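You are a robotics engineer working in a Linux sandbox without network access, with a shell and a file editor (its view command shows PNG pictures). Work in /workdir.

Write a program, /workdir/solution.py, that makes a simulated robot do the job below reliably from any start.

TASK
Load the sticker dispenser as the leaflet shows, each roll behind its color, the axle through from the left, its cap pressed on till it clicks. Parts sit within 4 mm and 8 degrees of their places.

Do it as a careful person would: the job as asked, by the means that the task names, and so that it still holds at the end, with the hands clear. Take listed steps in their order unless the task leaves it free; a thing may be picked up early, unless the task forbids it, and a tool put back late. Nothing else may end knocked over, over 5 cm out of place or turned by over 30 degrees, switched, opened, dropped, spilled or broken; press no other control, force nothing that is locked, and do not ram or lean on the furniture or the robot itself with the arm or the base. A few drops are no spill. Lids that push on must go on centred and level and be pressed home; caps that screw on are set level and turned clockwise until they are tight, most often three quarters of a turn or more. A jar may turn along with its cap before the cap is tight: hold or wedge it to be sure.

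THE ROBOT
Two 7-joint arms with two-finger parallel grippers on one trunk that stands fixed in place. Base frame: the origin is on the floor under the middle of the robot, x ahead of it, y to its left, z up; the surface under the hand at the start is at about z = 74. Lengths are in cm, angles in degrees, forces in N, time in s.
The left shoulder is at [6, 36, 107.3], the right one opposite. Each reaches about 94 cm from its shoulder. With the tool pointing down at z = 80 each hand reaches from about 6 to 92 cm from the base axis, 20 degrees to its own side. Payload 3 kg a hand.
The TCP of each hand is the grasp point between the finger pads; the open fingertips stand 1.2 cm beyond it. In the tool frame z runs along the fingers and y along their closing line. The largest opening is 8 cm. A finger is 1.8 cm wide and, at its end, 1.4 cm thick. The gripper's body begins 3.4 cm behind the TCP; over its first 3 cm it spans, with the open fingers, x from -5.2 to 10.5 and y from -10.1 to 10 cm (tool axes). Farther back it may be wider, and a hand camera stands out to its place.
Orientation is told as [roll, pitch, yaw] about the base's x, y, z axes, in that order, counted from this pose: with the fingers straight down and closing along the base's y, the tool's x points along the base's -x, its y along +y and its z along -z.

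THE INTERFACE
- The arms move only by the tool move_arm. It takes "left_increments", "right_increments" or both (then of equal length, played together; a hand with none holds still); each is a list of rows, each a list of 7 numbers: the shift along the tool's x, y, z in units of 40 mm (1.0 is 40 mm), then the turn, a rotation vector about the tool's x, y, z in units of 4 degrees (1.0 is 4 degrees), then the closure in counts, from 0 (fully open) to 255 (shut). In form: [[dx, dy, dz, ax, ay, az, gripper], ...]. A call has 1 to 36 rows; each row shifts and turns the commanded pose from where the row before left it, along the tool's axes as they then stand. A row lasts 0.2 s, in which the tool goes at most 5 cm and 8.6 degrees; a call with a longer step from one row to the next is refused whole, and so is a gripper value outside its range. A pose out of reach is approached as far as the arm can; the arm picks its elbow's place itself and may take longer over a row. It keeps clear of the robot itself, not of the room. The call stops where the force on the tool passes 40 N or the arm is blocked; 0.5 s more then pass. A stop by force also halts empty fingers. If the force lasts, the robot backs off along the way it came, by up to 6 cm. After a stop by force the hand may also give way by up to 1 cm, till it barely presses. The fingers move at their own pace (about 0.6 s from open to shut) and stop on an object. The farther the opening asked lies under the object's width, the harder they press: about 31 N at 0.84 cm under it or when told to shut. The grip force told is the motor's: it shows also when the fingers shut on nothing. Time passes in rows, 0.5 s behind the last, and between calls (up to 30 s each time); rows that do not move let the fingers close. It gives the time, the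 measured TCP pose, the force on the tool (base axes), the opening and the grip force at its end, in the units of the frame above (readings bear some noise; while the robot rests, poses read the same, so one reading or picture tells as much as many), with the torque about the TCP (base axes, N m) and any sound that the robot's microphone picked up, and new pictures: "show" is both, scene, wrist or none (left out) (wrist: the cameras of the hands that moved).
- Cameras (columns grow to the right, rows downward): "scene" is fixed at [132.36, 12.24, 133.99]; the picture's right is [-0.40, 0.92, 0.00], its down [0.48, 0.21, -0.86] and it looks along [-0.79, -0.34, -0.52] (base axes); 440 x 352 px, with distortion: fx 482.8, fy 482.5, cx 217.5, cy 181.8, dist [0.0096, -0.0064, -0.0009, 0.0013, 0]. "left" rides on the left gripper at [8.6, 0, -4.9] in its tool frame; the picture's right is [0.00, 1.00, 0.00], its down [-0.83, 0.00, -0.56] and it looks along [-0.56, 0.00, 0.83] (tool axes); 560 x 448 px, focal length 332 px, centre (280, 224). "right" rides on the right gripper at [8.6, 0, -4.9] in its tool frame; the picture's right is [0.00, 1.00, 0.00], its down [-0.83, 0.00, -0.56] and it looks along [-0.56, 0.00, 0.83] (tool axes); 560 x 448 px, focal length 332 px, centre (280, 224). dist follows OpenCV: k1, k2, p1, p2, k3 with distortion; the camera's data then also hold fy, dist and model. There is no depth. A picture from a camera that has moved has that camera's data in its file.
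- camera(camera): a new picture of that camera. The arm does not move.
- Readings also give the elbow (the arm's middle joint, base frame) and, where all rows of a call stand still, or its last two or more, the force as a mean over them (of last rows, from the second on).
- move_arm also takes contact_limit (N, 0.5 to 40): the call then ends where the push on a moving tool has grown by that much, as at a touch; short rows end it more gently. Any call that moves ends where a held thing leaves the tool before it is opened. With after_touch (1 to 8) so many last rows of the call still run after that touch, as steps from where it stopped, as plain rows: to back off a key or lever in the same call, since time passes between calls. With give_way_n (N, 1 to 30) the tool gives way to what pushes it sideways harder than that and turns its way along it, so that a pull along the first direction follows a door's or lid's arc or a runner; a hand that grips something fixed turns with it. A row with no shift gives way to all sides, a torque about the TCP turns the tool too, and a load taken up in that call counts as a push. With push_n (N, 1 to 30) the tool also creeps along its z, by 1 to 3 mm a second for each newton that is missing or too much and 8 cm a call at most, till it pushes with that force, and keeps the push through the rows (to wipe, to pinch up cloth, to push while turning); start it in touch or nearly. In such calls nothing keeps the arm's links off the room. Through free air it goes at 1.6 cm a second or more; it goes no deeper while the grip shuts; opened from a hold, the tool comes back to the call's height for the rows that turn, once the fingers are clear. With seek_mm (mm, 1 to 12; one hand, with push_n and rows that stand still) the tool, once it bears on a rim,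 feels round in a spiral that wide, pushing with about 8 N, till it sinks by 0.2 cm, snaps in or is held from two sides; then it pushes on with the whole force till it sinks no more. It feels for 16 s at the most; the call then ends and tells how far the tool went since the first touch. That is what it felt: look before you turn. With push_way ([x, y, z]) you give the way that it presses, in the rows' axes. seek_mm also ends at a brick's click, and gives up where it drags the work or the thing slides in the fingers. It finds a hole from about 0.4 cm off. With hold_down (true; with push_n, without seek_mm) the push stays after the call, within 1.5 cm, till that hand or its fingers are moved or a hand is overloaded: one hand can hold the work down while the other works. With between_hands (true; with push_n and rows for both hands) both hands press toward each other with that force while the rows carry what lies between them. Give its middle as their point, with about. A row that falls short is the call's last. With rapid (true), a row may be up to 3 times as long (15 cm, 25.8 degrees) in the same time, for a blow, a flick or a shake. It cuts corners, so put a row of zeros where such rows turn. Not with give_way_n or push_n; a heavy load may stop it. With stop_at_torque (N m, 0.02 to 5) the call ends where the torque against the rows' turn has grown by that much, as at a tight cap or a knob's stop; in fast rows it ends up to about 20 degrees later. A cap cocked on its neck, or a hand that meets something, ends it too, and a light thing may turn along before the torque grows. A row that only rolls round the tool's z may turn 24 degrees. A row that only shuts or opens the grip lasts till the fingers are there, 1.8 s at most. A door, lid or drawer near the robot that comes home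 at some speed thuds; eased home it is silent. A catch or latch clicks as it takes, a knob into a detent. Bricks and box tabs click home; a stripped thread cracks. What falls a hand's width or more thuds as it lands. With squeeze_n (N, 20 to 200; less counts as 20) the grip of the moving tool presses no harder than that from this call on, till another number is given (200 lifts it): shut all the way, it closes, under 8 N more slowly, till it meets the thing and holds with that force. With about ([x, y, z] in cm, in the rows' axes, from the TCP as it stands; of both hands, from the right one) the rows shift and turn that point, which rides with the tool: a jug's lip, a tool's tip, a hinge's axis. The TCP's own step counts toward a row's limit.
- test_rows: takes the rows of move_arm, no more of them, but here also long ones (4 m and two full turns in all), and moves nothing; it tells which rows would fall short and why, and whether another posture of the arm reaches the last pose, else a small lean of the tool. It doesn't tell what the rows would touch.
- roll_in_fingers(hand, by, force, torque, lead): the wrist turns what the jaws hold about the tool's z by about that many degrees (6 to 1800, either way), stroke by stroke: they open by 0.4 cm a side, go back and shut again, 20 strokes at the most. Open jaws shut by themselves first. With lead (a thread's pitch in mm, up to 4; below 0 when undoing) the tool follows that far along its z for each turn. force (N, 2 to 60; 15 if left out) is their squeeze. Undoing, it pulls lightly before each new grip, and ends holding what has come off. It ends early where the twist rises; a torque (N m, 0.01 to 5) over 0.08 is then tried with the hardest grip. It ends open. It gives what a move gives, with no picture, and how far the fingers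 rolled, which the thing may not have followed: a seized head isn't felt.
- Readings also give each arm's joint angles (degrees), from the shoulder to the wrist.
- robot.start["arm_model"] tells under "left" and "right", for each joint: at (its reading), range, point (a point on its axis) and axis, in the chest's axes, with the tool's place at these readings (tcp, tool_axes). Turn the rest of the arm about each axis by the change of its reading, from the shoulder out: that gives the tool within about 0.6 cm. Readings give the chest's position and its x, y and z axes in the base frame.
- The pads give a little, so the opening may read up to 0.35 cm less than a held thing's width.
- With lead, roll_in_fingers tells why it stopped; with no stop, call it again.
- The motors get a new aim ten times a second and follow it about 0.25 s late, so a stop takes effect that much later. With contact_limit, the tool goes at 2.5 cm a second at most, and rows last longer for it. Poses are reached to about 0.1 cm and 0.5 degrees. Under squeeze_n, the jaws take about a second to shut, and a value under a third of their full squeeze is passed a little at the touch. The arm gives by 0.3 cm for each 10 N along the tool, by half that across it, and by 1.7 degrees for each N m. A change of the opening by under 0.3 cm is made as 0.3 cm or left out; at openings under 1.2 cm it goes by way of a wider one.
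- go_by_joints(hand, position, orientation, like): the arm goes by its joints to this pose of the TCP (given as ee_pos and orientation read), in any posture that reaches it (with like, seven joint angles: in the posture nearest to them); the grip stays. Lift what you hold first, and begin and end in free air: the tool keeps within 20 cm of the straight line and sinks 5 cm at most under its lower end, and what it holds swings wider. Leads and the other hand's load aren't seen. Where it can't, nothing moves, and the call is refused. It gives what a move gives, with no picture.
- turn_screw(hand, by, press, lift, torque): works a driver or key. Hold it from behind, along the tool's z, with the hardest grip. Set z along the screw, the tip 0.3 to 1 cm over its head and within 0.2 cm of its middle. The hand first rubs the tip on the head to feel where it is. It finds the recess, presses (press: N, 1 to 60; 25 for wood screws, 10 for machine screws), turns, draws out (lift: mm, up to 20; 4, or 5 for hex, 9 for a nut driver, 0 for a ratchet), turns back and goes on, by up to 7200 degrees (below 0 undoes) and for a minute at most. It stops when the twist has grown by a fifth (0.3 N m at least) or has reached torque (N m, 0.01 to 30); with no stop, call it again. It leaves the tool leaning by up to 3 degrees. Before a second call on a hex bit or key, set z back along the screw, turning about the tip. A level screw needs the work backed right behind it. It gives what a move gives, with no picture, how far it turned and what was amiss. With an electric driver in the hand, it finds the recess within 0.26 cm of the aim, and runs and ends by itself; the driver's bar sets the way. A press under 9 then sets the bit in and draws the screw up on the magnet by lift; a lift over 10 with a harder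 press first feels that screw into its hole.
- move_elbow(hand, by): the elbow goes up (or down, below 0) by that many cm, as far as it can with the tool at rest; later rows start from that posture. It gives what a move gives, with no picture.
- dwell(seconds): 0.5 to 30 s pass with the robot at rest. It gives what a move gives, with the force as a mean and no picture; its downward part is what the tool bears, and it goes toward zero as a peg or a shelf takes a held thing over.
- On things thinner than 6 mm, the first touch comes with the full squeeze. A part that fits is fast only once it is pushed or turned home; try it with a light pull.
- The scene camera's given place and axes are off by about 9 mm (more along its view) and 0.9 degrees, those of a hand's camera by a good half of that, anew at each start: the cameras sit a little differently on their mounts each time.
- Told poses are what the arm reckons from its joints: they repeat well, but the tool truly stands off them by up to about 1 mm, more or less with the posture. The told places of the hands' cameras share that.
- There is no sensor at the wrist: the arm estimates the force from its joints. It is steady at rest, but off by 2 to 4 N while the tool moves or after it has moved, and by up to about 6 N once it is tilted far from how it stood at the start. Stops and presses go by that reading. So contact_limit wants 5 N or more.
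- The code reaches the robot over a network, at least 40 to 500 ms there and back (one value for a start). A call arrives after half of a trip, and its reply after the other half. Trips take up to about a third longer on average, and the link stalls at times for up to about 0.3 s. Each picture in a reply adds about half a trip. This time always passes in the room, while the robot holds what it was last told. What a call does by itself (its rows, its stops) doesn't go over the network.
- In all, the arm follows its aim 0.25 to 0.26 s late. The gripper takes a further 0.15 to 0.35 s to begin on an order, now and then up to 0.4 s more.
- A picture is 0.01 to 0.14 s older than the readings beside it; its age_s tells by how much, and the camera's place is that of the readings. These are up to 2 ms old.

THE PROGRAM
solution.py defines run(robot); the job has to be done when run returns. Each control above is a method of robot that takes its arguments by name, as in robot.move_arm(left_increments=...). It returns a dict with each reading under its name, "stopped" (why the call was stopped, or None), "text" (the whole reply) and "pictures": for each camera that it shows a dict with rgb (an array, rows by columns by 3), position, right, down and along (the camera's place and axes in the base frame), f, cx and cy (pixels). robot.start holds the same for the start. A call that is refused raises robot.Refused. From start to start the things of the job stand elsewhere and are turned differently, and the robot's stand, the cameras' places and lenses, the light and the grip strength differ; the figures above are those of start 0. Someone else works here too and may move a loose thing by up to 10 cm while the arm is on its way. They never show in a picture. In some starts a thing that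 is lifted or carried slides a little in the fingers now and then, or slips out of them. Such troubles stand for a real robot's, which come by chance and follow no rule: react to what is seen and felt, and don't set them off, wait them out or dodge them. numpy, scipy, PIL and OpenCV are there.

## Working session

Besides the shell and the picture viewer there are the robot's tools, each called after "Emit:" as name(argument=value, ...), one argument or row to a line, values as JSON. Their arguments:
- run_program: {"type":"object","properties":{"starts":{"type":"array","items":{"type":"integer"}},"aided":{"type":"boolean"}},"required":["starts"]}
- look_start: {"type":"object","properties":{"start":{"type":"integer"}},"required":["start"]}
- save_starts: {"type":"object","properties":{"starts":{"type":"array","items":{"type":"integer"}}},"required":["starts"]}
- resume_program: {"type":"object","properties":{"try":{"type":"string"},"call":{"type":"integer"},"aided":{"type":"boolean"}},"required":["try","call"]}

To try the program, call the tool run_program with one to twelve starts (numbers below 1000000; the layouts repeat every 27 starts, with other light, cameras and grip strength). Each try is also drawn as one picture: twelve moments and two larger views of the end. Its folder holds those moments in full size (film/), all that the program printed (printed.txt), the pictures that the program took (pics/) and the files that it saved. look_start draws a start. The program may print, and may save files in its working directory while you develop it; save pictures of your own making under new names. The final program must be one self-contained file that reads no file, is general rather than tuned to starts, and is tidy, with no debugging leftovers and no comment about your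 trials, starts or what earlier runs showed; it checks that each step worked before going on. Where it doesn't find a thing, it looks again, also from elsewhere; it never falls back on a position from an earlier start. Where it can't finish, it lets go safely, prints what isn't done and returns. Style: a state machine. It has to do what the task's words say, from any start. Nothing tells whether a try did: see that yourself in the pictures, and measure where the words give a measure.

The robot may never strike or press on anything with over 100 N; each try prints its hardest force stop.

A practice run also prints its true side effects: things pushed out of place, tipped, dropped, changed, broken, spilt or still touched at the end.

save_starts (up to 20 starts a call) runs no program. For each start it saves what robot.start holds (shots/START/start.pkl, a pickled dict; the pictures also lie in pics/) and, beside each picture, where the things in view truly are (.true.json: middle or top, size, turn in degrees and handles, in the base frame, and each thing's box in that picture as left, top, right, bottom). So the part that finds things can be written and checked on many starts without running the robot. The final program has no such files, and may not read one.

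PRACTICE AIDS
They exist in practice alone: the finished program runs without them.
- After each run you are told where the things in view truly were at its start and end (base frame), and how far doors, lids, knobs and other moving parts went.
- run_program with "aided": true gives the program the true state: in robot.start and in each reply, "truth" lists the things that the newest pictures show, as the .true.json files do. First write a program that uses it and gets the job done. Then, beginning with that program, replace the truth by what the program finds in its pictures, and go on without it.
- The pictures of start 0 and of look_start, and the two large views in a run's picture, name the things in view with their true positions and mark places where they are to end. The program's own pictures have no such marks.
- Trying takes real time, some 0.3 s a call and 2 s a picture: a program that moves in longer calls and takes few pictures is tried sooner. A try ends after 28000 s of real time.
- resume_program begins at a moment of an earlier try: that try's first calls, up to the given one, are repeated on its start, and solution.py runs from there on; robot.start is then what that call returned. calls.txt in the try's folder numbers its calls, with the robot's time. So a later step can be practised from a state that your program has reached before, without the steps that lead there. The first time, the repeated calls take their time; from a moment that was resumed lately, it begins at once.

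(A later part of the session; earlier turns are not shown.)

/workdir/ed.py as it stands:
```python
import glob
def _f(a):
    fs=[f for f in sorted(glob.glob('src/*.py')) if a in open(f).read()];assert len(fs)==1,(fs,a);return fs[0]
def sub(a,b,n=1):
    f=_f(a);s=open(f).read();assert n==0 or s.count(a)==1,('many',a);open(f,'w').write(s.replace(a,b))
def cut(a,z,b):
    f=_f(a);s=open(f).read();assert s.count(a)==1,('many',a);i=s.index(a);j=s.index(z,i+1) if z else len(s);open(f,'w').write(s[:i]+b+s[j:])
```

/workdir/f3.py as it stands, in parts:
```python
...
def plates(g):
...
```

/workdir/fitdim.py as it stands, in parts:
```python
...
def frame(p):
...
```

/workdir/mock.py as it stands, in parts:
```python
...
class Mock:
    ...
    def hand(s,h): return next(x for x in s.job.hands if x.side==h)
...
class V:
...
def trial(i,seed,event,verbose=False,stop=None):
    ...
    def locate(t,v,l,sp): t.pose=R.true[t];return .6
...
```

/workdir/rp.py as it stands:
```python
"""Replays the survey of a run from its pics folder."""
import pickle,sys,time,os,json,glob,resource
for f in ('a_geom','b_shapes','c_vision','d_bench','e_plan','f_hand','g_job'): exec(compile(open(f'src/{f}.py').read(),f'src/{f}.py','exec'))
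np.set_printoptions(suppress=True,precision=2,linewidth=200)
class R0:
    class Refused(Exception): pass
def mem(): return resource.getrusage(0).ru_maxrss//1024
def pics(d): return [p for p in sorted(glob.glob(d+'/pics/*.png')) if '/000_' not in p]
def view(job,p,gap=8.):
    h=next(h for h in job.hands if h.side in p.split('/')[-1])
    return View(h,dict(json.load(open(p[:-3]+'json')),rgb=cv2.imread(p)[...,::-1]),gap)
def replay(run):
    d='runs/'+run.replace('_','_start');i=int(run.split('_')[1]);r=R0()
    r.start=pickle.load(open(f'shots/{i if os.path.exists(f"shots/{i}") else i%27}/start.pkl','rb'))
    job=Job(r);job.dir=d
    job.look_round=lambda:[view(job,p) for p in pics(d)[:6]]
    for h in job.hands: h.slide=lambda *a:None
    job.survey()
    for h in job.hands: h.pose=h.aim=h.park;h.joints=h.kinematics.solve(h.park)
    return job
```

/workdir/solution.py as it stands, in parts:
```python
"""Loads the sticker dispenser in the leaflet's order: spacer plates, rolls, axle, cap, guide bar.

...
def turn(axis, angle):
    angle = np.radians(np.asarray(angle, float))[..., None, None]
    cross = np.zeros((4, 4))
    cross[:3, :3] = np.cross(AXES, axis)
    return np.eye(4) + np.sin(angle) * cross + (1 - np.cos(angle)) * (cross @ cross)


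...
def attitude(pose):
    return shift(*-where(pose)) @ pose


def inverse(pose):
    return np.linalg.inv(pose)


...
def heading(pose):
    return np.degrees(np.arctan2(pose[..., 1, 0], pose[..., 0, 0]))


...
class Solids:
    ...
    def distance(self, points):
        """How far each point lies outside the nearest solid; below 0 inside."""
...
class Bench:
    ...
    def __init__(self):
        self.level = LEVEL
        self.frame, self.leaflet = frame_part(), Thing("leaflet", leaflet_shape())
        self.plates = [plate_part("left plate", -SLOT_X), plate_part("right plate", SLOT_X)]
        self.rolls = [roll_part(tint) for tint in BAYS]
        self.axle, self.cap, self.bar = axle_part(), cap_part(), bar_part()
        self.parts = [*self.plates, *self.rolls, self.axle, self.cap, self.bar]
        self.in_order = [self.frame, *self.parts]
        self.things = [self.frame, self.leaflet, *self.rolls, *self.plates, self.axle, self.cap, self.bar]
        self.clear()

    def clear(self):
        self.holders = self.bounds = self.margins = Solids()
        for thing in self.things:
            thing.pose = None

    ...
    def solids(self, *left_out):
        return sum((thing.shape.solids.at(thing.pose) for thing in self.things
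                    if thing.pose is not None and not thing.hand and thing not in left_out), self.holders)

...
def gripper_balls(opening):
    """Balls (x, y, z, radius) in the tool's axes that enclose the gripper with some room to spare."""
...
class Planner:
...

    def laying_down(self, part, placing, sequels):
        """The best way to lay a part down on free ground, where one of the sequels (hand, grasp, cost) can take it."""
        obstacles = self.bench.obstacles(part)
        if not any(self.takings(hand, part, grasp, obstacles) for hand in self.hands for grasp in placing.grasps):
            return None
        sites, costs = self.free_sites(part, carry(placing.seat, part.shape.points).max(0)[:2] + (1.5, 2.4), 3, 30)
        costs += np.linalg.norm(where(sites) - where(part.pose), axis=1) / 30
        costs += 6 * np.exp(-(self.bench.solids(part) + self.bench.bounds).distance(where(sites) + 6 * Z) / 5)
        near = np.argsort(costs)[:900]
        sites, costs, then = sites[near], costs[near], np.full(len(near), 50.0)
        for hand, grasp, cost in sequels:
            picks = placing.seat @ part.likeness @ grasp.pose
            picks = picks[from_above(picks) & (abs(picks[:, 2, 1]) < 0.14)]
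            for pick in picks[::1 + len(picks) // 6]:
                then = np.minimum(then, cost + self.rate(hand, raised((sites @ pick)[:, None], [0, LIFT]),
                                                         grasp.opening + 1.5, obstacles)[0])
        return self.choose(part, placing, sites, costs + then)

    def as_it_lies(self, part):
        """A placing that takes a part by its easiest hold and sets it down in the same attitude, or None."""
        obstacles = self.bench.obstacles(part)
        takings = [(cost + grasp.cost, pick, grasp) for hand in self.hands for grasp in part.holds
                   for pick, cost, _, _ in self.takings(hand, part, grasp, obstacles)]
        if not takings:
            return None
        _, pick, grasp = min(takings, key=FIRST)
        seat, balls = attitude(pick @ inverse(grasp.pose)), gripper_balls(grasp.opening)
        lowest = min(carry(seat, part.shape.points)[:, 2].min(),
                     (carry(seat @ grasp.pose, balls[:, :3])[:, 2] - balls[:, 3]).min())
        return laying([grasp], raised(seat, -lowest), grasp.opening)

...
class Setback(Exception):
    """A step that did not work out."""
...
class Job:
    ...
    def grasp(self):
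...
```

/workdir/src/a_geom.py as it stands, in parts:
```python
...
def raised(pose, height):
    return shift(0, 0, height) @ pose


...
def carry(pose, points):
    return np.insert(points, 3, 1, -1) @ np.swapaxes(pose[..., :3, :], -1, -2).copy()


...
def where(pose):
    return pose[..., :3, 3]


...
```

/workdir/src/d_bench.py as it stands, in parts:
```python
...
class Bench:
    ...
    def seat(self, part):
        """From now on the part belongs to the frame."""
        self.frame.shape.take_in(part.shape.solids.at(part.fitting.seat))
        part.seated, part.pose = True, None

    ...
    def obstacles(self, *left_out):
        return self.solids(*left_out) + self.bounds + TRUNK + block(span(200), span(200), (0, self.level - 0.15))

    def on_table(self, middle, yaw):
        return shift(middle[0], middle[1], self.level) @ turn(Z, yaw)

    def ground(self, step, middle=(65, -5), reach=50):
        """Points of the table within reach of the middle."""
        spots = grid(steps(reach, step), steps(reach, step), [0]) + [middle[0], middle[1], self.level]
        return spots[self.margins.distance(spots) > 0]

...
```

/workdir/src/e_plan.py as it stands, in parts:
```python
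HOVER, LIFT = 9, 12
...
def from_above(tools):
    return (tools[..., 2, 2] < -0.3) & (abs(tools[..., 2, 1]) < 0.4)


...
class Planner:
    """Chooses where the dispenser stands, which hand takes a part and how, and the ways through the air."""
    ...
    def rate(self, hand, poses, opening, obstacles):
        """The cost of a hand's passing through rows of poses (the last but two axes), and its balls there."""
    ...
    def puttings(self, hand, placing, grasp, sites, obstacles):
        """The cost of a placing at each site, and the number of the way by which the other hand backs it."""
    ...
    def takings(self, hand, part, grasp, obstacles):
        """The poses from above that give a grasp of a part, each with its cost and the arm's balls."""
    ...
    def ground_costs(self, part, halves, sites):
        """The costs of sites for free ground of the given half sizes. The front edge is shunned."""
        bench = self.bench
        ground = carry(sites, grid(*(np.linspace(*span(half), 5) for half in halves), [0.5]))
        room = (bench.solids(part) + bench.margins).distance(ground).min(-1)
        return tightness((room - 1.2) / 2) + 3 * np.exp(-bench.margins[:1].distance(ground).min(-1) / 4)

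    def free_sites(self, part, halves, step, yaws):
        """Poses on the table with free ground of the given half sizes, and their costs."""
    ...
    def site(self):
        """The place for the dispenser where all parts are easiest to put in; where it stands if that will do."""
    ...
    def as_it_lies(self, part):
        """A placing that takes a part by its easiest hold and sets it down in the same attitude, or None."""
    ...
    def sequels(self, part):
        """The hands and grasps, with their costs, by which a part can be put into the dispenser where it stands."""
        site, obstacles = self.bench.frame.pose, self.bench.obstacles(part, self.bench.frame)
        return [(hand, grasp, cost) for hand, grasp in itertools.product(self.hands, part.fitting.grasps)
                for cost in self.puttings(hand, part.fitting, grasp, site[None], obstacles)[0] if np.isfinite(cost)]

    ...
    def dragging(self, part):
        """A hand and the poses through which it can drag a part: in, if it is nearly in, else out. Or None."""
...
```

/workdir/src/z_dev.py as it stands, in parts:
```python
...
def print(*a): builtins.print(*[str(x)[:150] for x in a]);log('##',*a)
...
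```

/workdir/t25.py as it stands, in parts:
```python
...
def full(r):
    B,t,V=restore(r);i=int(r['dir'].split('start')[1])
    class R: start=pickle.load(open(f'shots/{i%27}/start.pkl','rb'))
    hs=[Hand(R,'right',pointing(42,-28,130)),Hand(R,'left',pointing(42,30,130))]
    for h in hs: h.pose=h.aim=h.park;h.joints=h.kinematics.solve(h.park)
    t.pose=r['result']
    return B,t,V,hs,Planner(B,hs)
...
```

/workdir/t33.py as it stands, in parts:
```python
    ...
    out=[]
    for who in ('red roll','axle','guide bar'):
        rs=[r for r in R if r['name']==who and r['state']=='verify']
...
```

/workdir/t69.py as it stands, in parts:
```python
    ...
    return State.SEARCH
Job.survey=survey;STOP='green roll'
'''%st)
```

View /workdir/runs/050_start632/film.png

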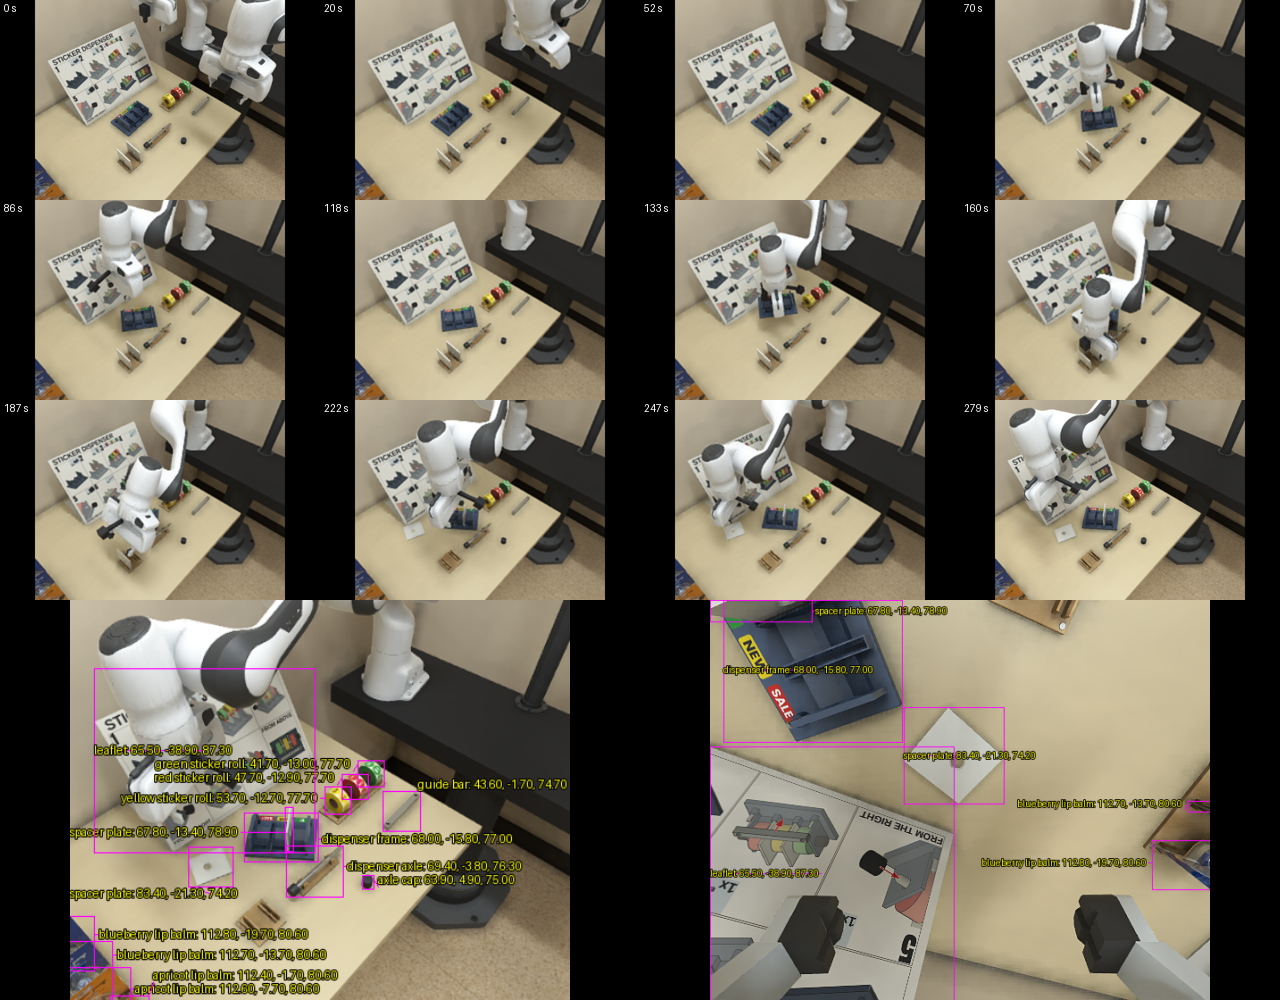

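```bash
cd /workdir; for s in 632 629 634; do ls runs/050_start$s/pics | grep png | head -42 | tr '\n' ' ' | sed 's/.png//g'; echo; echo; done
```

```text
000_left 000_right 000_scene 008_right 011_right 015_right 021_left 024_left 028_left 034_right 053_right 057_right 061_right 068_left 074_right 094_right 098_right 112_right 121_right 124_right 147_right 150_right 153_right 157_right 160_right 164_right 167_right 181_right 184_right 188_right 

000_left 000_right 000_scene 008_right 011_right 015_right 021_left 024_left 028_left 032_left 051_left 054_left 069_left 120_left 157_left 163_right 176_right 185_right 190_left 204_left 212_left 216_left 227_left 238_left 242_left 254_left 262_left 265_left 276_left 298_left 301_left 321_left 327_right 338_right 370_right 373_right 382_right 390_right 395_right 

000_left 000_right 000_scene 008_right 012_right 016_right 022_left 025_left 029_left 035_right 048_right 052_right 056_right 063_left 067_left 088_left 092_left 104_left 157_left 178_left 183_right 200_right 203_right 206_right 212_left 215_left 229_right 233_right 236_right 242_left 246_left 259_left 304_left 318_left 321_left 330_left 339_left 342_left 351_left 360_left 363_left 378_left 
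```

```bash
cd /workdir && cat > t70.py <<'E'
from rp import *
job=replay('050_632');b=job.bench;d=job.dir+'/pics/';P=job.planner
b.frame.pose=job.site=b.on_table([68,-15.8],-50)
V=lambda n:[view(job,d+k+'.png') for k in n.split()]
b.seat(b.plates[0]);p=b.plates[1];p.pose=None
last=b.on_table([83,-21],0)
m=b.locate(p,V('181_right 184_right 188_right'),last,b.ground(0.6,where(last),16));print(m,p.pose)
pickle.dump(dict(level=b.level,solids=[vars(s) for s in (b.holders,b.bounds,b.margins)],things=[t.pose for t in b.things]),open('/tmp/s632.pkl','wb'))
ob=b.obstacles(p)
for h in job.hands:
    for k,g in enumerate(p.turnings[0].grasps): print(h.side,'turn',k,[round(t[1],1) for t in P.takings(h,p,g,ob)])
    print(h.side,[(k,round(t[1],1)) for k,g in enumerate(p.holds) for t in P.takings(h,p,g,ob)])
pl=P.as_it_lies(p);hv=carry(pl.seat, p.shape.points).max(0)[:2];print(pl.seat,hv)
for m in ((1.5,2.4),(1,1.5),(0,0),(-1,-1)): print(m,len(P.free_sites(p,hv+m,3,30)[0]))
print(P.dragging(p))
E
python t70.py; cat mock.py | cut -c1-220
```

```text
0.7210581429744224 [[  0.     0.33  -0.94  83.47]
 [ -0.     0.94   0.33 -21.25]
 [  1.     0.     0.    74.2 ]
 [  0.     0.     0.     1.  ]]
right turn 0 []
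right turn 1 []
right [(16, np.float64(0.9))]
left turn 0 []
left turn 1 []
left []
[[ 0.    0.33 -0.94  0.  ]
 [-0.    0.94  0.33  0.  ]
 [ 1.    0.    0.    0.25]
 [ 0.    0.    0.    1.  ]] [4.65 4.53]
(1.5, 2.4) 0
(1, 1.5) 2
(0, 0) 82
(-1, -1) 184
(<rp.Hand object at 0x7f6bc80ec980>, array([[ -0.5 ,   0.87,   0.  ,  83.47],
       [  0.87,   0.5 ,  -0.  , -21.25],
       [ -0.  ,   0.  ,  -1.  ,  75.9 ],
       [  0.  ,   0.  ,   0.  ,   1.  ]]), array([[ -0.5 ,   0.87,   0.  ,  82.8 ],
       [  0.87,   0.5 ,  -0.  , -21.25],
       [ -0.  ,   0.  ,  -1.  ,  75.9 ],
       [  0.  ,   0.  ,   0.  ,   1.  ]]), array([[ -0.5 ,   0.87,   0.  ,  82.14],
       [  0.87,   0.5 ,  -0.  , -21.25],
       [ -0.  ,   0.  ,  -1.  ,  75.9 ],
       [  0.  ,   0.  ,   0.  ,   1.  ]]), array([[ -0.5 ,   0.87,   0.  ,  81.47],
       [  0.87,   0.5 ,  -0.  , -21.25],
       [ -0.  ,   0.  ,  -1.  ,  75.9 ],
       [  0.  ,   0.  ,   0.  ,   1.  ]]))
import pickle,sys,time,os,builtins,traceback
for f in ('a_geom','b_shapes','c_vision','d_bench','e_plan','f_hand','g_job'): exec(compile(open(f'src/{f}.py').read(),f'src/{f}.py','exec'))
np.set_printoptions(suppress=True,precision=1,linewidth=200)
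KEY=['frame','leaflet','green','yellow','red','plate0','plate1','axle','cap','bar']
class Mock:
    class Refused(Exception): pass
    def __init__(s,i):
        s.start=pickle.load(open(f'shots/{i%27}/start.pkl','rb'));s.k={h:Kinematics(s.start,h) for h in('left','right')}
        s.j={h:np.array(s.start[h+'_joint angles']) for h in s.k};s.gap={h:8 for h in s.k};s.held={};s.n=0;s.minarm=99;s.hits=[]
    def pose(s,h): return s.k[h].forward(s.j[h])[0]
    def reply(s,text='',stopped=None,heard=None):
        r=dict(text=text,stopped=stopped,heard=heard);s.n+=1
        for h in s.k:
            P=s.pose(h);r.update({h+'_ee_pos':where(P),h+'_orientation':Rotation.from_matrix((P@FINGERS_DOWN)[:3,:3]).as_euler('xyz',degrees=True),h+'_joint angles':s.j[h],h+'_finger_gap':s.gap[h],h+'_wrist_force':[0,0,0
        return r
    def dwell(s,seconds): return s.reply()
    def hand(s,h): return next(x for x in s.job.hands if x.side==h)
    def check(s,h,path):
        job=s.job;H=s.hand(h);O=job.planner.other(H);B=job.bench
        m,r=arm_balls(H,path,s.gap[h]);mo,ro=arm_balls(O,s.j[O.side],s.gap[O.side])
        d=(np.linalg.norm(m[:,r>5,None]-mo[ro>5],axis=-1)-r[r>5,None]-ro[ro>5]).min()
        if d<s.minarm: s.minarm,s.minwhere=d,s.state
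        sol=sum((t.shape.solids.at(p) for t,p in s.true.items() if t not in [v[0] for v in s.held.values()] and not getattr(t,'seated',0) and not (s.state in('grasp','insert','thread','press','release','back_up','drag','
        c=clearance(sol,m,r).min()
        if c<-0.5: s.hits.append('%s:%s%.1f'%(s.state,h[0],c))
    def go_by_joints(s,hand,position,orientation,like):
        s.check(hand,np.linspace(s.j[hand],like,12));s.j[hand]=np.array(like);return s.reply()
    def move_arm(s,**a):
        text='';stop=None;job=s.job;heard=None
        for h,k in s.k.items():
            rows=a.get(h+'_increments')
            if not rows: continue
            P0=P=s.pose(h);path=[s.j[h]]
            for r in rows:
                P=P@twist(np.array(r[:3])*4,np.radians(r[3:6])*4)
                if 'contact_limit' in a and P[2,3]<P0[2,3] and P[2,3]-fingertips(np.degrees(np.arccos(-P[2,2]*.9999)))<job.bench.level-.05: stop='as was asked';break
                j=s.j[h]
                for _ in range(12):
                    j,miss=k.step(j,P,np.where(np.arange(7)==2,.6,1));j=np.clip(j,k.low+1,k.high-1)
                    if miss<.01: break
                if miss>.2: text='out of reach';break
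                s.j[h]=j;path.append(j)
            s.check(h,np.array(path[::3]+path[-1:]))
            if 'push_n' in a or s.state=='drag' and s.gap[h]==0 and job.bench.frame in job.lost:
                p=next(iter(job.lost));s.true[p]=P@inverse(P0)@s.true[p]
            o=8*(1-rows[-1][6]/255);c=job.choice
            if h in s.held:
                p,w,hold=s.held[h]
                if o>w:
                    del s.held[h];s.gap[h]=o;s.true[p]=s.pose(h)@hold
                    if s.state=='release': s.true[p]=c.site@shift(*s.rng.normal(size=2)*.15*(not job.assembling()))@c.placing.seat
            elif o==0 and s.state in('grasp','thread') and c.hand.side==h and s.gap[h]>0:
                s.held[h]=(c.part,c.grasp.width,inverse(s.pose(h))@s.true[c.part]);s.gap[h]=c.grasp.width
            else: s.gap[h]=o
        return s.reply(text,stop,'click' if s.state=='press' else None)
class V:
    def __init__(s,h): s.hand=h
Hand.look=lambda h:V(h)
def trial(i,seed,event,verbose=False,stop=None):
    R=Mock(i);job=R.job=Job(R);B=job.bench;R.rng=rng=np.random.default_rng([i,seed]);out=R.out=[]
    m,P,tc,(lvl,ho,bo,dr,row)=pickle.load(open(f'v/cal_{i}.pkl','rb'));B.level=lvl
    B.holders,B.bounds,B.margins=(Solids(**d) for d in (ho,bo,dr))
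    for k,t in zip(KEY,B.things): t.pose=t.home=P[k]
    R.true={t:t.pose for t in B.things}
    def track(t,v):
        for u in (B.plates if t in B.plates else [t]):
            for a in R.true[u]@t.likeness:
                if within(a,t.pose,1.2,10):
                    R.true[u]=R.true[t];t.pose=R.true[t]=a;return True
        return False
    def locate(t,v,l,sp): t.pose=R.true[t];return .6
    B.track,B.locate,B.is_mistaken,B.regauge,B.sits=track,locate,lambda *a:False,lambda *a:None,lambda *a:True
    def survey():
        for h in job.hands: R.j[h.side]=h.kinematics.solve(h.park);h.note(R.reply());h.aim=h.pose
        job.surveyed=True;return State.PLAN
    job.survey=survey
    site=job.planner.site
    def cached():
        f='/tmp/site_%d.pkl'%i
        if B.frame.pose is not P['frame']: return site()
        if not os.path.exists(f): pickle.dump(site(),open(f,'wb'))
        return pickle.load(open(f,'rb'))
    job.planner.site=cached
    if stop: d=job.due;job.due=lambda:(lambda p:None if p and p.name==stop else p)(d())
    globals()['print']=lambda x:out.append(x.replace('Setback in ','!')[:44])
    def wrap(n,f):
        def g():
            R.state=n;event(R,n);r=f();c=job.choice
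            if n=='drag': out.append('DRAG')
            if n=='plan' and r is State.APPROACH and (verbose or c.part is B.frame or c.placing is not c.part.fitting): out.append('%s%s %s%d%s'%('' if c.placing is c.part.fitting else 'T',c.part.name[:5],c.hand.side[0],
            return r
        setattr(job,n,g)
    for st in State:
        if st is not State.END: wrap(st.name.lower(),getattr(job,st.name.lower()))
    try: job.run()
    except Exception: out.append('CRASH '+traceback.format_exc()[-600:])
    R.ok=job.due() is None and not R.held
    return R
def mover(name):
    def event(R,state):
        job=R.job;B=job.bench
        if state=='approach' and job.choice.part.name==name and not hasattr(R,'moved'):
            p=job.choice.part
            for _ in range(500):
                a=R.rng.uniform(0,360);P=shift(*where(p.pose)+turn(Z,a)[:3,0]*R.rng.uniform(5,10))@turn(Z,R.rng.uniform(-20,20))@attitude(p.pose)
                pts=carry(P,p.shape.edges(X+Y)[0])
                if B.solids(p).distance(pts).min()>1 and B.margins.distance(pts*[1,1,0]).min()>1: break
            else: P=p.pose
            R.true[p]=R.moved=P;R.out.append('moved%s%d'%(where(P)[:2].astype(int),heading(P)))
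    return event
if __name__=='__main__':
    name=sys.argv[1];seeds=eval(sys.argv[2])
    for i in map(int,sys.argv[3:]):
        for seed in seeds:
            t=time.time();R=trial(i,seed,mover(name),os.environ.get('V'),os.environ.get('STOP'))
            o=[x for x in R.out if not x.startswith(('The disp','Not in','!APPROACH: the '))]
            o=[k+('x%d'%n if n>1 else '') for k,n in ((k,len(list(g))) for k,g in itertools.groupby(o))]
            builtins.print(i,seed,'ok' if R.ok else 'FAIL','%.0fs'%(time.time()-t),'arm%.1f%s'%(R.minarm,R.minwhere[:3]),*R.hits[:3],'|'.join(o[:int(os.environ.get('N',8))]),flush=True)
```

```bash
cd /workdir && grep -l "from mock" t*.py *.py | sort -u | tr '\n' ' '; echo; for f in $(grep -l "from mock" t*.py); do echo "== $f: $(wc -l < $f)"; done; ls /tmp/site_*.pkl | wc -l; ls v/cal_*.pkl | wc -l
```

```text
t44.py t45.py 
== t44.py: 21
== t45.py: 10
27
27
```

```bash
cd /workdir && cat t44.py; echo; cat t45.py; python - <<'E'
import cv2,numpy as np
L=[('629','054_left'),('629','069_left'),('629','120_left'),('629','157_left'),('634','092_left'),('634','104_left'),('634','157_left'),('634','178_left'),('634','246_left'),('634','259_left'),('634','304_left'),('634','318_left')]
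im=[cv2.putText(cv2.resize(cv2.imread(f'runs/050_start{s}/pics/{k}.png'),(420,336)),s+' '+k,(5,18),0,.6,(0,0,255),2) for s,k in L]
cv2.imwrite('v/a.png',np.vstack([np.hstack(im[i:i+4]) for i in (0,4,8)]))
E
```

```text
from mock import *
import mock
i=int(sys.argv[1]);name=sys.argv[2];seed=int(sys.argv[3]);log=[]
for m in ('move_arm','go_by_joints'):
    def w(f,m=m):
        def g(s,**a):
            r=f(s,**a)
            for h in s.k:
                if h+'_increments' in a or a.get('hand')==h: log.append((s.state,m[:2],h[0],where(s.pose(h)),s.j[h].round().astype(int),r['text']))
            return r
        return g
    setattr(Mock,m,w(getattr(Mock,m)))
ev=mover(name);skip=[int(os.environ.get('SKIP',0))]
def event(R,st):
    ev(R,st)
    if st=='recover':
        skip[0]-=1
        if skip[0]<0:
            for l in log[-int(os.environ.get('N',6)):]: builtins.print(*l)
            builtins.print(R.out);raise SystemExit
trial(i,seed,event)

from mock import *
P=builtins.print
_c=Mock.check
def check(s,h,path):
    H=s.hand(h);O=s.job.planner.other(H);m,r=arm_balls(H,path,s.gap[h]);mo,ro=arm_balls(O,s.j[O.side],s.gap[O.side])
    D=(np.linalg.norm(m[:,r>4,None]-mo[ro>4],axis=-1)-r[r>4,None]-ro[ro>4])
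    if D.min()<-2: P(s.state,h,D.min((1,2)).round().astype(int),np.array(np.unravel_index(D.argmin(),D.shape)),path[0].round().astype(int),path[-1].round().astype(int),s.j[O.side].round().astype(int))
    _c(s,h,path)
Mock.check=check
for i in sys.argv[1:]: P(i);R=trial(int(i),0,mover('x'))
```

View /workdir/v/a.png

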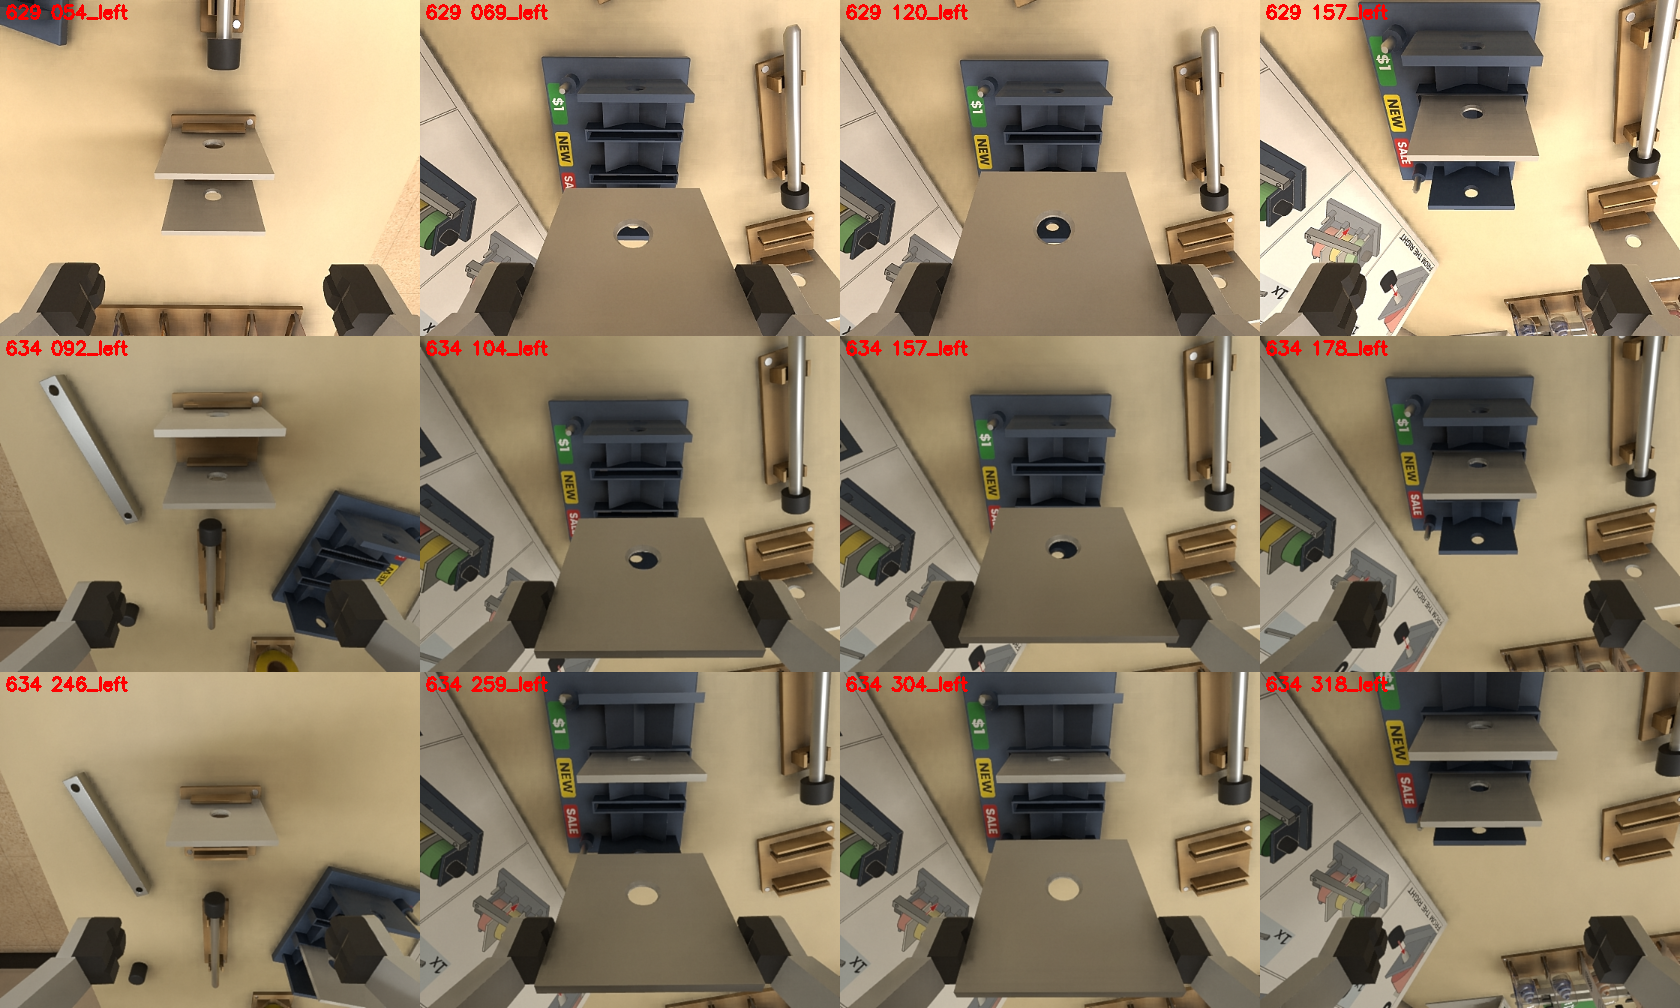

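```bash
cd /workdir && cp solution.py old/solution_050.py && cat > q.py <<'E'
from ed import *
sub('''        sites, costs = self.free_sites(part, carry(placing.seat, part.shape.points).max(0)[:2] + (1.5, 2.4), 3, 30)
        costs += np''','''        sites, costs = self.free_sites(part, carry(placing.seat, part.shape.points).max(0)[:2] + berth, 3, 30)
        if not len(sites):
            return None
        costs += np''')
sub('''    def laying_down(self, part, placing, sequels):''','''    def laying_down(self, part, placing, sequels, berth=(1.5, 2.4)):''')
sub('''        seat, balls = attitude(pick @ inverse(grasp.pose)), gripper_balls(grasp.opening)
''','''        squared = turn(Z, 90 - heading(pick @ turn(Z, 90))) @ pick
        seat, balls = attitude(squared @ inverse(grasp.pose)), gripper_balls(grasp.opening)
''')
E
python q.py; cat > t71.py <<'E'
from mock import *
import mock
ORDER=['frame','left plate','right plate','green roll','yellow roll','red roll','axle','cap','guide bar',None]
def dropper(name):
    def event(R,state):
        job=R.job;B=job.bench;rng=R.rng
        if state=='carry' and job.choice.part.name==name and not hasattr(R,'moved'):
            c=job.choice;p=c.part;h=c.hand.side
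            ks={'plate':[2],'roll':[1,2,2],'axle':[1],'cap':[0,1,1],'bar':[0],'frame':[0]}[name.split()[-1]]
            for _ in range(3000):
                t=rng.random();spot=where(c.origin)*(1-t)+t*where(c.site)+rng.normal(size=3)*7
                P=B.on_table(spot,rng.uniform(0,360))@p.rests[rng.choice(ks)]@rng.choice(p.lookalikes)@rng.choice(p.likeness)
                pts=carry(P,np.r_[p.shape.outline,p.shape.outline*.5])
                if B.solids(p).distance(pts).min()>.05 and B.margins.distance(pts*[1,1,0]).min()>0: break
            R.true[p]=R.moved=P;del R.held[h];R.gap[h]=0;R.out.clear();R.out.append('drop%s'%(where(P).round(0)))
            raise Setback('dropped')
    return event
if __name__=='__main__':
  for name in sys.argv[1].split(','):
    for i in map(int,sys.argv[3:]):
        for seed in eval(sys.argv[2]):
            t=time.time();R=trial(i,seed+100*ORDER.index(name),dropper(name),os.environ.get('V'),None if name=='frame' else ORDER[ORDER.index(name)+1])
            o=[x for x in R.out if not x.startswith(('The disp','Not in','!CARRY: dropped'))]
            o=[k+('x%d'%n if n>1 else '') for k,n in ((k,len(list(g))) for k,g in itertools.groupby(o))]
            builtins.print(name,i,seed,'ok' if R.ok else 'FAIL','%.0fs'%(time.time()-t),'n%d'%len(o),'arm%.1f%s'%(R.minarm,R.minwhere[:3]),*R.hits[:3],'|'.join(o[:int(os.environ.get('N',9))]+[x.replace('\n',' ') for x in o[9:] if 'CRASH' in x]).replace('\n',' '),flush=True)
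E
cat > md.sh <<'E'
export OMP_NUM_THREADS=1; python t71.py "$1" "$2" $(seq 100 2 126) > /tmp/m1 2>&1 & OMP_NUM_THREADS=1 python t71.py "$1" "$2" $(seq 101 2 126) > /tmp/m2 2>&1; wait; sort /tmp/m1 /tmp/m2 | sed 's/  */ /g' > /tmp/md; wc -l < /tmp/md; grep -c FAIL /tmp/md; grep -c CRASH /tmp/md
E
time sh md.sh "left plate,right plate,green roll,red roll" "[0,1]"; grep FAIL /tmp/md | cut -c1-420
```

```text
216
0
0
real	5m0.915s
user	9m38.907s
sys	0m1.307s
```

```bash
cd /workdir && awk '{for(i=1;i<=NF;i++) if($i ~ /^n[0-9]+$/) print $i}' /tmp/md | sort | uniq -c | tr '\n' ' '; echo; grep -E " n([6-9]|[0-9][0-9]) " /tmp/md | cut -c1-260; echo; grep -E "[a-z]:[lr]-" /tmp/md | cut -c1-120 | head -20; cp /tmp/md /tmp/md1; time sh md.sh "axle,cap,guide bar" "[0,1]"; grep FAIL /tmp/md | cut -c1-420
```

```text
     86 n1      90 n2      35 n3       5 n4 

green roll 101 0 ok 3s n2 arm6.6sea grasp:l-1.6 grasp:l-1.6 drop[ 19. -16. 77.]|Tgreen l0[ 57 -30]
green roll 104 0 ok 2s n2 arm14.5sea grasp:l-0.5 grasp:l-0.5 drop[54. -2. 75.]|Tgreen l0[36 -3]
green roll 108 0 ok 3s n3 arm12.2sea grasp:l-0.8 grasp:l-0.8 drop[ 21. -23. 75.]|Tgreen l0[ 57 -24]|Tgreen r0[ 57 -27]
green roll 119 0 ok 3s n3 arm16.2sea grasp:r-0.6 grasp:r-0.6 drop[ 50. -28. 75.]|Tgreen r0[54 6]|Tgreen l0[54 6]
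red roll 121 0 ok 2s n1 arm16.2sea grasp:l-0.6 grasp:l-0.6 drop[47. -5. 77.]
red roll 126 1 ok 2s n2 arm18.1car grasp:l-0.5 grasp:l-0.5 drop[52. -1. 75.]|Tred r l0[ 69 -12]
162
8
0
axle 102 0 FAIL 22s n3 arm16.0car drop[ 72. -29. 75.]|DRAG|Taxle r0[ 78 -24]x16
axle 102 1 FAIL 21s n2 arm16.0car drop[67. 2. 75.]|Taxle r0[ 75 -21]x19
axle 105 1 FAIL 23s n4 arm12.3app drop[ 51. -18. 75.]|DRAG|Taxle r0[ 75 -30]x8|Taxle r0[ 78 -30]x9
axle 110 0 FAIL 23s n3 arm14.6car drop[ 64. -31. 75.]|DRAG|Taxle r0[ 72 -24]x16
axle 115 1 FAIL 20s n2 arm14.3car drop[ 66. -21. 75.]|Taxle r0[ 75 -27]x18
axle 122 1 FAIL 23s n3 arm15.3car drop[ 62. -16. 75.]|DRAG|Taxle r0[ 75 -21]x17
axle 123 1 FAIL 20s n3 arm14.3car drop[ 64. -11. 75.]|Taxle r0[ 72 -24]|Taxle r0[ 75 -24]x18
axle 124 0 FAIL 18s n3 arm15.9app drop[ 68. -10. 75.]|Taxle r0[ 78 -18]|Taxle r0[ 78 -21]x18
real	7m16.935s
user	13m32.363s
sys	0m2.400s
```

```bash
cd /workdir && cp /tmp/md /tmp/md2; grep -v FAIL /tmp/md2 | grep -E " n([6-9]|[0-9][0-9]) |x[3-9]" | cut -c1-260; cat > q.py <<'E'
from ed import *
sub('''        sites, costs = self.free_sites(part, carry(placing.seat, part.shape.points).max(0)[:2] + berth, 3, 30)
        if not len(sites):
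            return None
''','''        halves = abs(carry(placing.seat, part.shape.points)).max(0)[:2]
        sites, costs = self.free_sites(part, halves - 0.5, 3, 30)
        if not len(sites):
            return None
        costs = np.minimum(costs + 12, self.ground_costs(part, halves + (1.5, 2.4), sites))
''')
sub('''    def laying_down(self, part, placing, sequels, berth=(1.5, 2.4)):''','''    def laying_down(self, part, placing, sequels):''')
E
python q.py; export OMP_NUM_THREADS=1; (python t71.py axle "[0,1]" 102 105 110 115 > /tmp/a1 & python t71.py axle "[0,1]" 122 123 124 > /tmp/a2; wait; cat /tmp/a1 /tmp/a2 | cut -c1-260)
```

```text
axle 102 0 FAIL 21s n3 arm16.0car drop[ 72. -29.  75.]|DRAG|Taxle r0[ 78 -24]x16
axle 102 1 FAIL 22s n2 arm16.0car drop[67.  2. 75.]|Taxle r0[ 78 -21]x19
axle 105 0 ok 3s n1 arm3.2thr drop[57.  3. 75.]
axle 105 1 FAIL 24s n4 arm12.3app drop[ 51. -18.  75.]|DRAG|Taxle r0[ 75 -30]x8|Taxle r0[ 78 -30]x9
axle 110 0 FAIL 24s n3 arm14.6car drop[ 64. -31.  75.]|DRAG|Taxle r0[ 75 -24]x16
axle 110 1 ok 3s n1 arm-0.2rel drop[47. -7. 75.]
axle 115 0 ok 3s n1 arm2.8thr drop[53. -8. 75.]
axle 115 1 FAIL 21s n3 arm14.3car drop[ 66. -21.  75.]|Taxle r0[ 75 -27]|Taxle r0[ 78 -30]x17
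axle 122 0 ok 4s n2 arm-0.3thr drop[53. -5. 75.]|Taxle l0[60  3]
axle 122 1 FAIL 23s n3 arm15.3car drop[ 62. -16.  75.]|DRAG|Taxle r0[ 78 -21]x17
axle 123 0 ok 9s n3 arm-0.3thr drop[ 55. -14.  75.]|DRAG|Taxle l0[66  0]
axle 123 1 FAIL 22s n2 arm14.3car drop[ 64. -11.  75.]|Taxle r0[ 75 -24]x19
axle 124 0 FAIL 22s n2 arm15.9app drop[ 68. -10.  75.]|Taxle r0[ 78 -21]x19
axle 124 1 ok 3s n1 arm1.0thr drop[51. -3. 75.]
```

```bash
cd /workdir && cat > t72.py <<'E'
from t71 import *
PR=builtins.print
_t=Planner.turning
def turning(s,part):
    if part.name!=sys.argv[1]: return _t(s,part)
    B=s.bench;ob=B.obstacles(part)
    PR('frame',where(B.frame.pose),heading(B.frame.pose),'part',where(part.pose),heading(part.pose))
    seq=s.sequels(part);PR('sequels',[(h.side,[x is g for x in part.fitting.grasps].index(True),round(c,1)) for h,g,c in seq])
    PR('holds',[(h.side[0],k,round(float(min(t[1] for t in T)),1)) for h in s.hands for k,g in enumerate(part.holds) for T in [s.takings(h,part,g,ob)] if T])
    pl=s.as_it_lies(part);PR('hold',[x is pl.grasps[0] for x in part.holds].index(True));PR(pl.seat)
    hv=abs(carry(pl.seat, part.shape.points)).max(0)[:2];sites,costs=s.free_sites(part,hv-.5,3,30);PR(len(sites))
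    then=np.full(len(sites),50.)
    for hand,grasp,cost in seq:
        picks = pl.seat @ part.likeness @ grasp.pose
        picks = picks[from_above(picks) & (abs(picks[:, 2, 1]) < 0.14)]
        for pick in picks: then=np.minimum(then,cost+s.rate(hand, raised((sites @ pick)[:, None], [0, LIFT]),grasp.opening + 1.5, ob)[0])
    put=[s.puttings(h,pl,pl.grasps[0],sites,ob)[0] for h in s.hands]
    for k in np.argsort(then+put[0]+costs)[:8]: PR(where(sites[k]),round(heading(sites[k])),np.array([costs[k],then[k],put[0][k],put[1][k]]))
    c=_t(s,part);PR('chosen',where(c.site),heading(c.site))
    part.pose=c.site@pl.seat
    PR('after',[(h.side[0],k,[round(float(t[1]),1) for t in s.takings(h,part,g,ob)]) for h in s.hands for k,g in enumerate(part.fitting.grasps)])
    raise SystemExit
Planner.turning=turning
trial(int(sys.argv[2]),int(sys.argv[3])+100*ORDER.index(sys.argv[1]),dropper(sys.argv[1]))
E
python t72.py axle 102 1; python t72.py axle 124 0
```

```text
frame [ 56.7 -20.3  73.9] -25.000000000000032 part [67.2  1.7 74.7] 46.63921893953665
sequels [('left', 0, np.float64(0.8)), ('left', 1, np.float64(1.2))]
holds [('r', 0, 0.5), ('r', 2, 0.7), ('r', 4, 1.5), ('r', 8, 0.6), ('r', 12, 1.5), ('r', 16, 0.7), ('r', 20, 1.6), ('r', 24, 0.9), ('r', 28, 1.7), ('l', 0, 0.5), ('l', 2, 0.7), ('l', 4, 0.5), ('l', 6, 0.7), ('l', 8, 0.6), ('l', 10, 0.8), ('l', 12, 0.6), ('l', 14, 0.8), ('l', 16, 0.7), ('l', 20, 0.7), ('l', 22, 1.0), ('l', 24, 0.9), ('l', 28, 0.9)]
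hold 8
[[ 1.   0.   0.   0. ]
 [-0.   1.   0.   0. ]
 [-0.  -0.   1.   0.8]
 [ 0.   0.   0.   1. ]]
432
[ 78.  -24.   73.9] 180 [ 0.  50.   0.5  inf]
[ 78.  -24.   73.9] 0 [ 0.  50.   0.5  inf]
[ 78.  -24.   73.9] 150 [ 0.  50.   0.5  inf]
[ 78.  -24.   73.9] -30 [ 0.  50.   0.5  inf]
[ 78.  -21.   73.9] 180 [ 0.  50.   0.5  inf]
[ 78.  -21.   73.9] 0 [ 0.  50.   0.5  inf]
[ 75.  -24.   73.9] 30 [ 0.  50.   0.5  inf]
[ 78.  -24.   73.9] 30 [ 0.  50.   0.5  inf]
chosen [ 78.  -21.   73.9] 29.999999999999996
after [('r', 0, [5.4]), ('r', 1, []), ('r', 2, [3.1, 3.7]), ('r', 3, [1.0, 1.6]), ('l', 0, []), ('l', 1, []), ('l', 2, []), ('l', 3, [])]
frame [ 58.3 -20.   73.9] -14.999999999999996 part [ 68.2 -10.2  74.7] 151.1589262355476
sequels [('left', 1, np.float64(0.5))]
holds [('r', 0, 0.7), ('r', 1, 0.7), ('r', 4, 0.7), ('r', 6, 0.7)]
hold 1
[[ 1.   0.   0.   0. ]
 [-0.   1.   0.   0. ]
 [-0.  -0.   1.   0.8]
 [ 0.   0.   0.   1. ]]
446
[ 78.  -18.   73.9] -30 [ 0.  50.   0.9  1.8]
[ 72.  -15.   73.9] 150 [ 0.1 50.   0.9  inf]
[ 78.  -21.   73.9] 120 [ 0.1 50.   1.   inf]
[39.   0.  73.9] 180 [ 0.2 50.   0.9  0.9]
[42.  -6.  73.9] -150 [ 0.3 50.   0.9  0.9]
[ 72.  -15.   73.9] 120 [ 0.3 50.   0.9  inf]
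[45.  -6.  73.9] -150 [ 0.3 50.   0.9  0.9]
[ 78.  -18.   73.9] 120 [ 0.3 50.   0.9  inf]
chosen [ 78.  -21.   73.9] -30.00000000000003
after [('r', 0, [1.6]), ('r', 1, [2.0]), ('r', 2, [1.0, 1.6]), ('r', 3, [1.0, 1.6]), ('l', 0, []), ('l', 1, []), ('l', 2, []), ('l', 3, [])]
```

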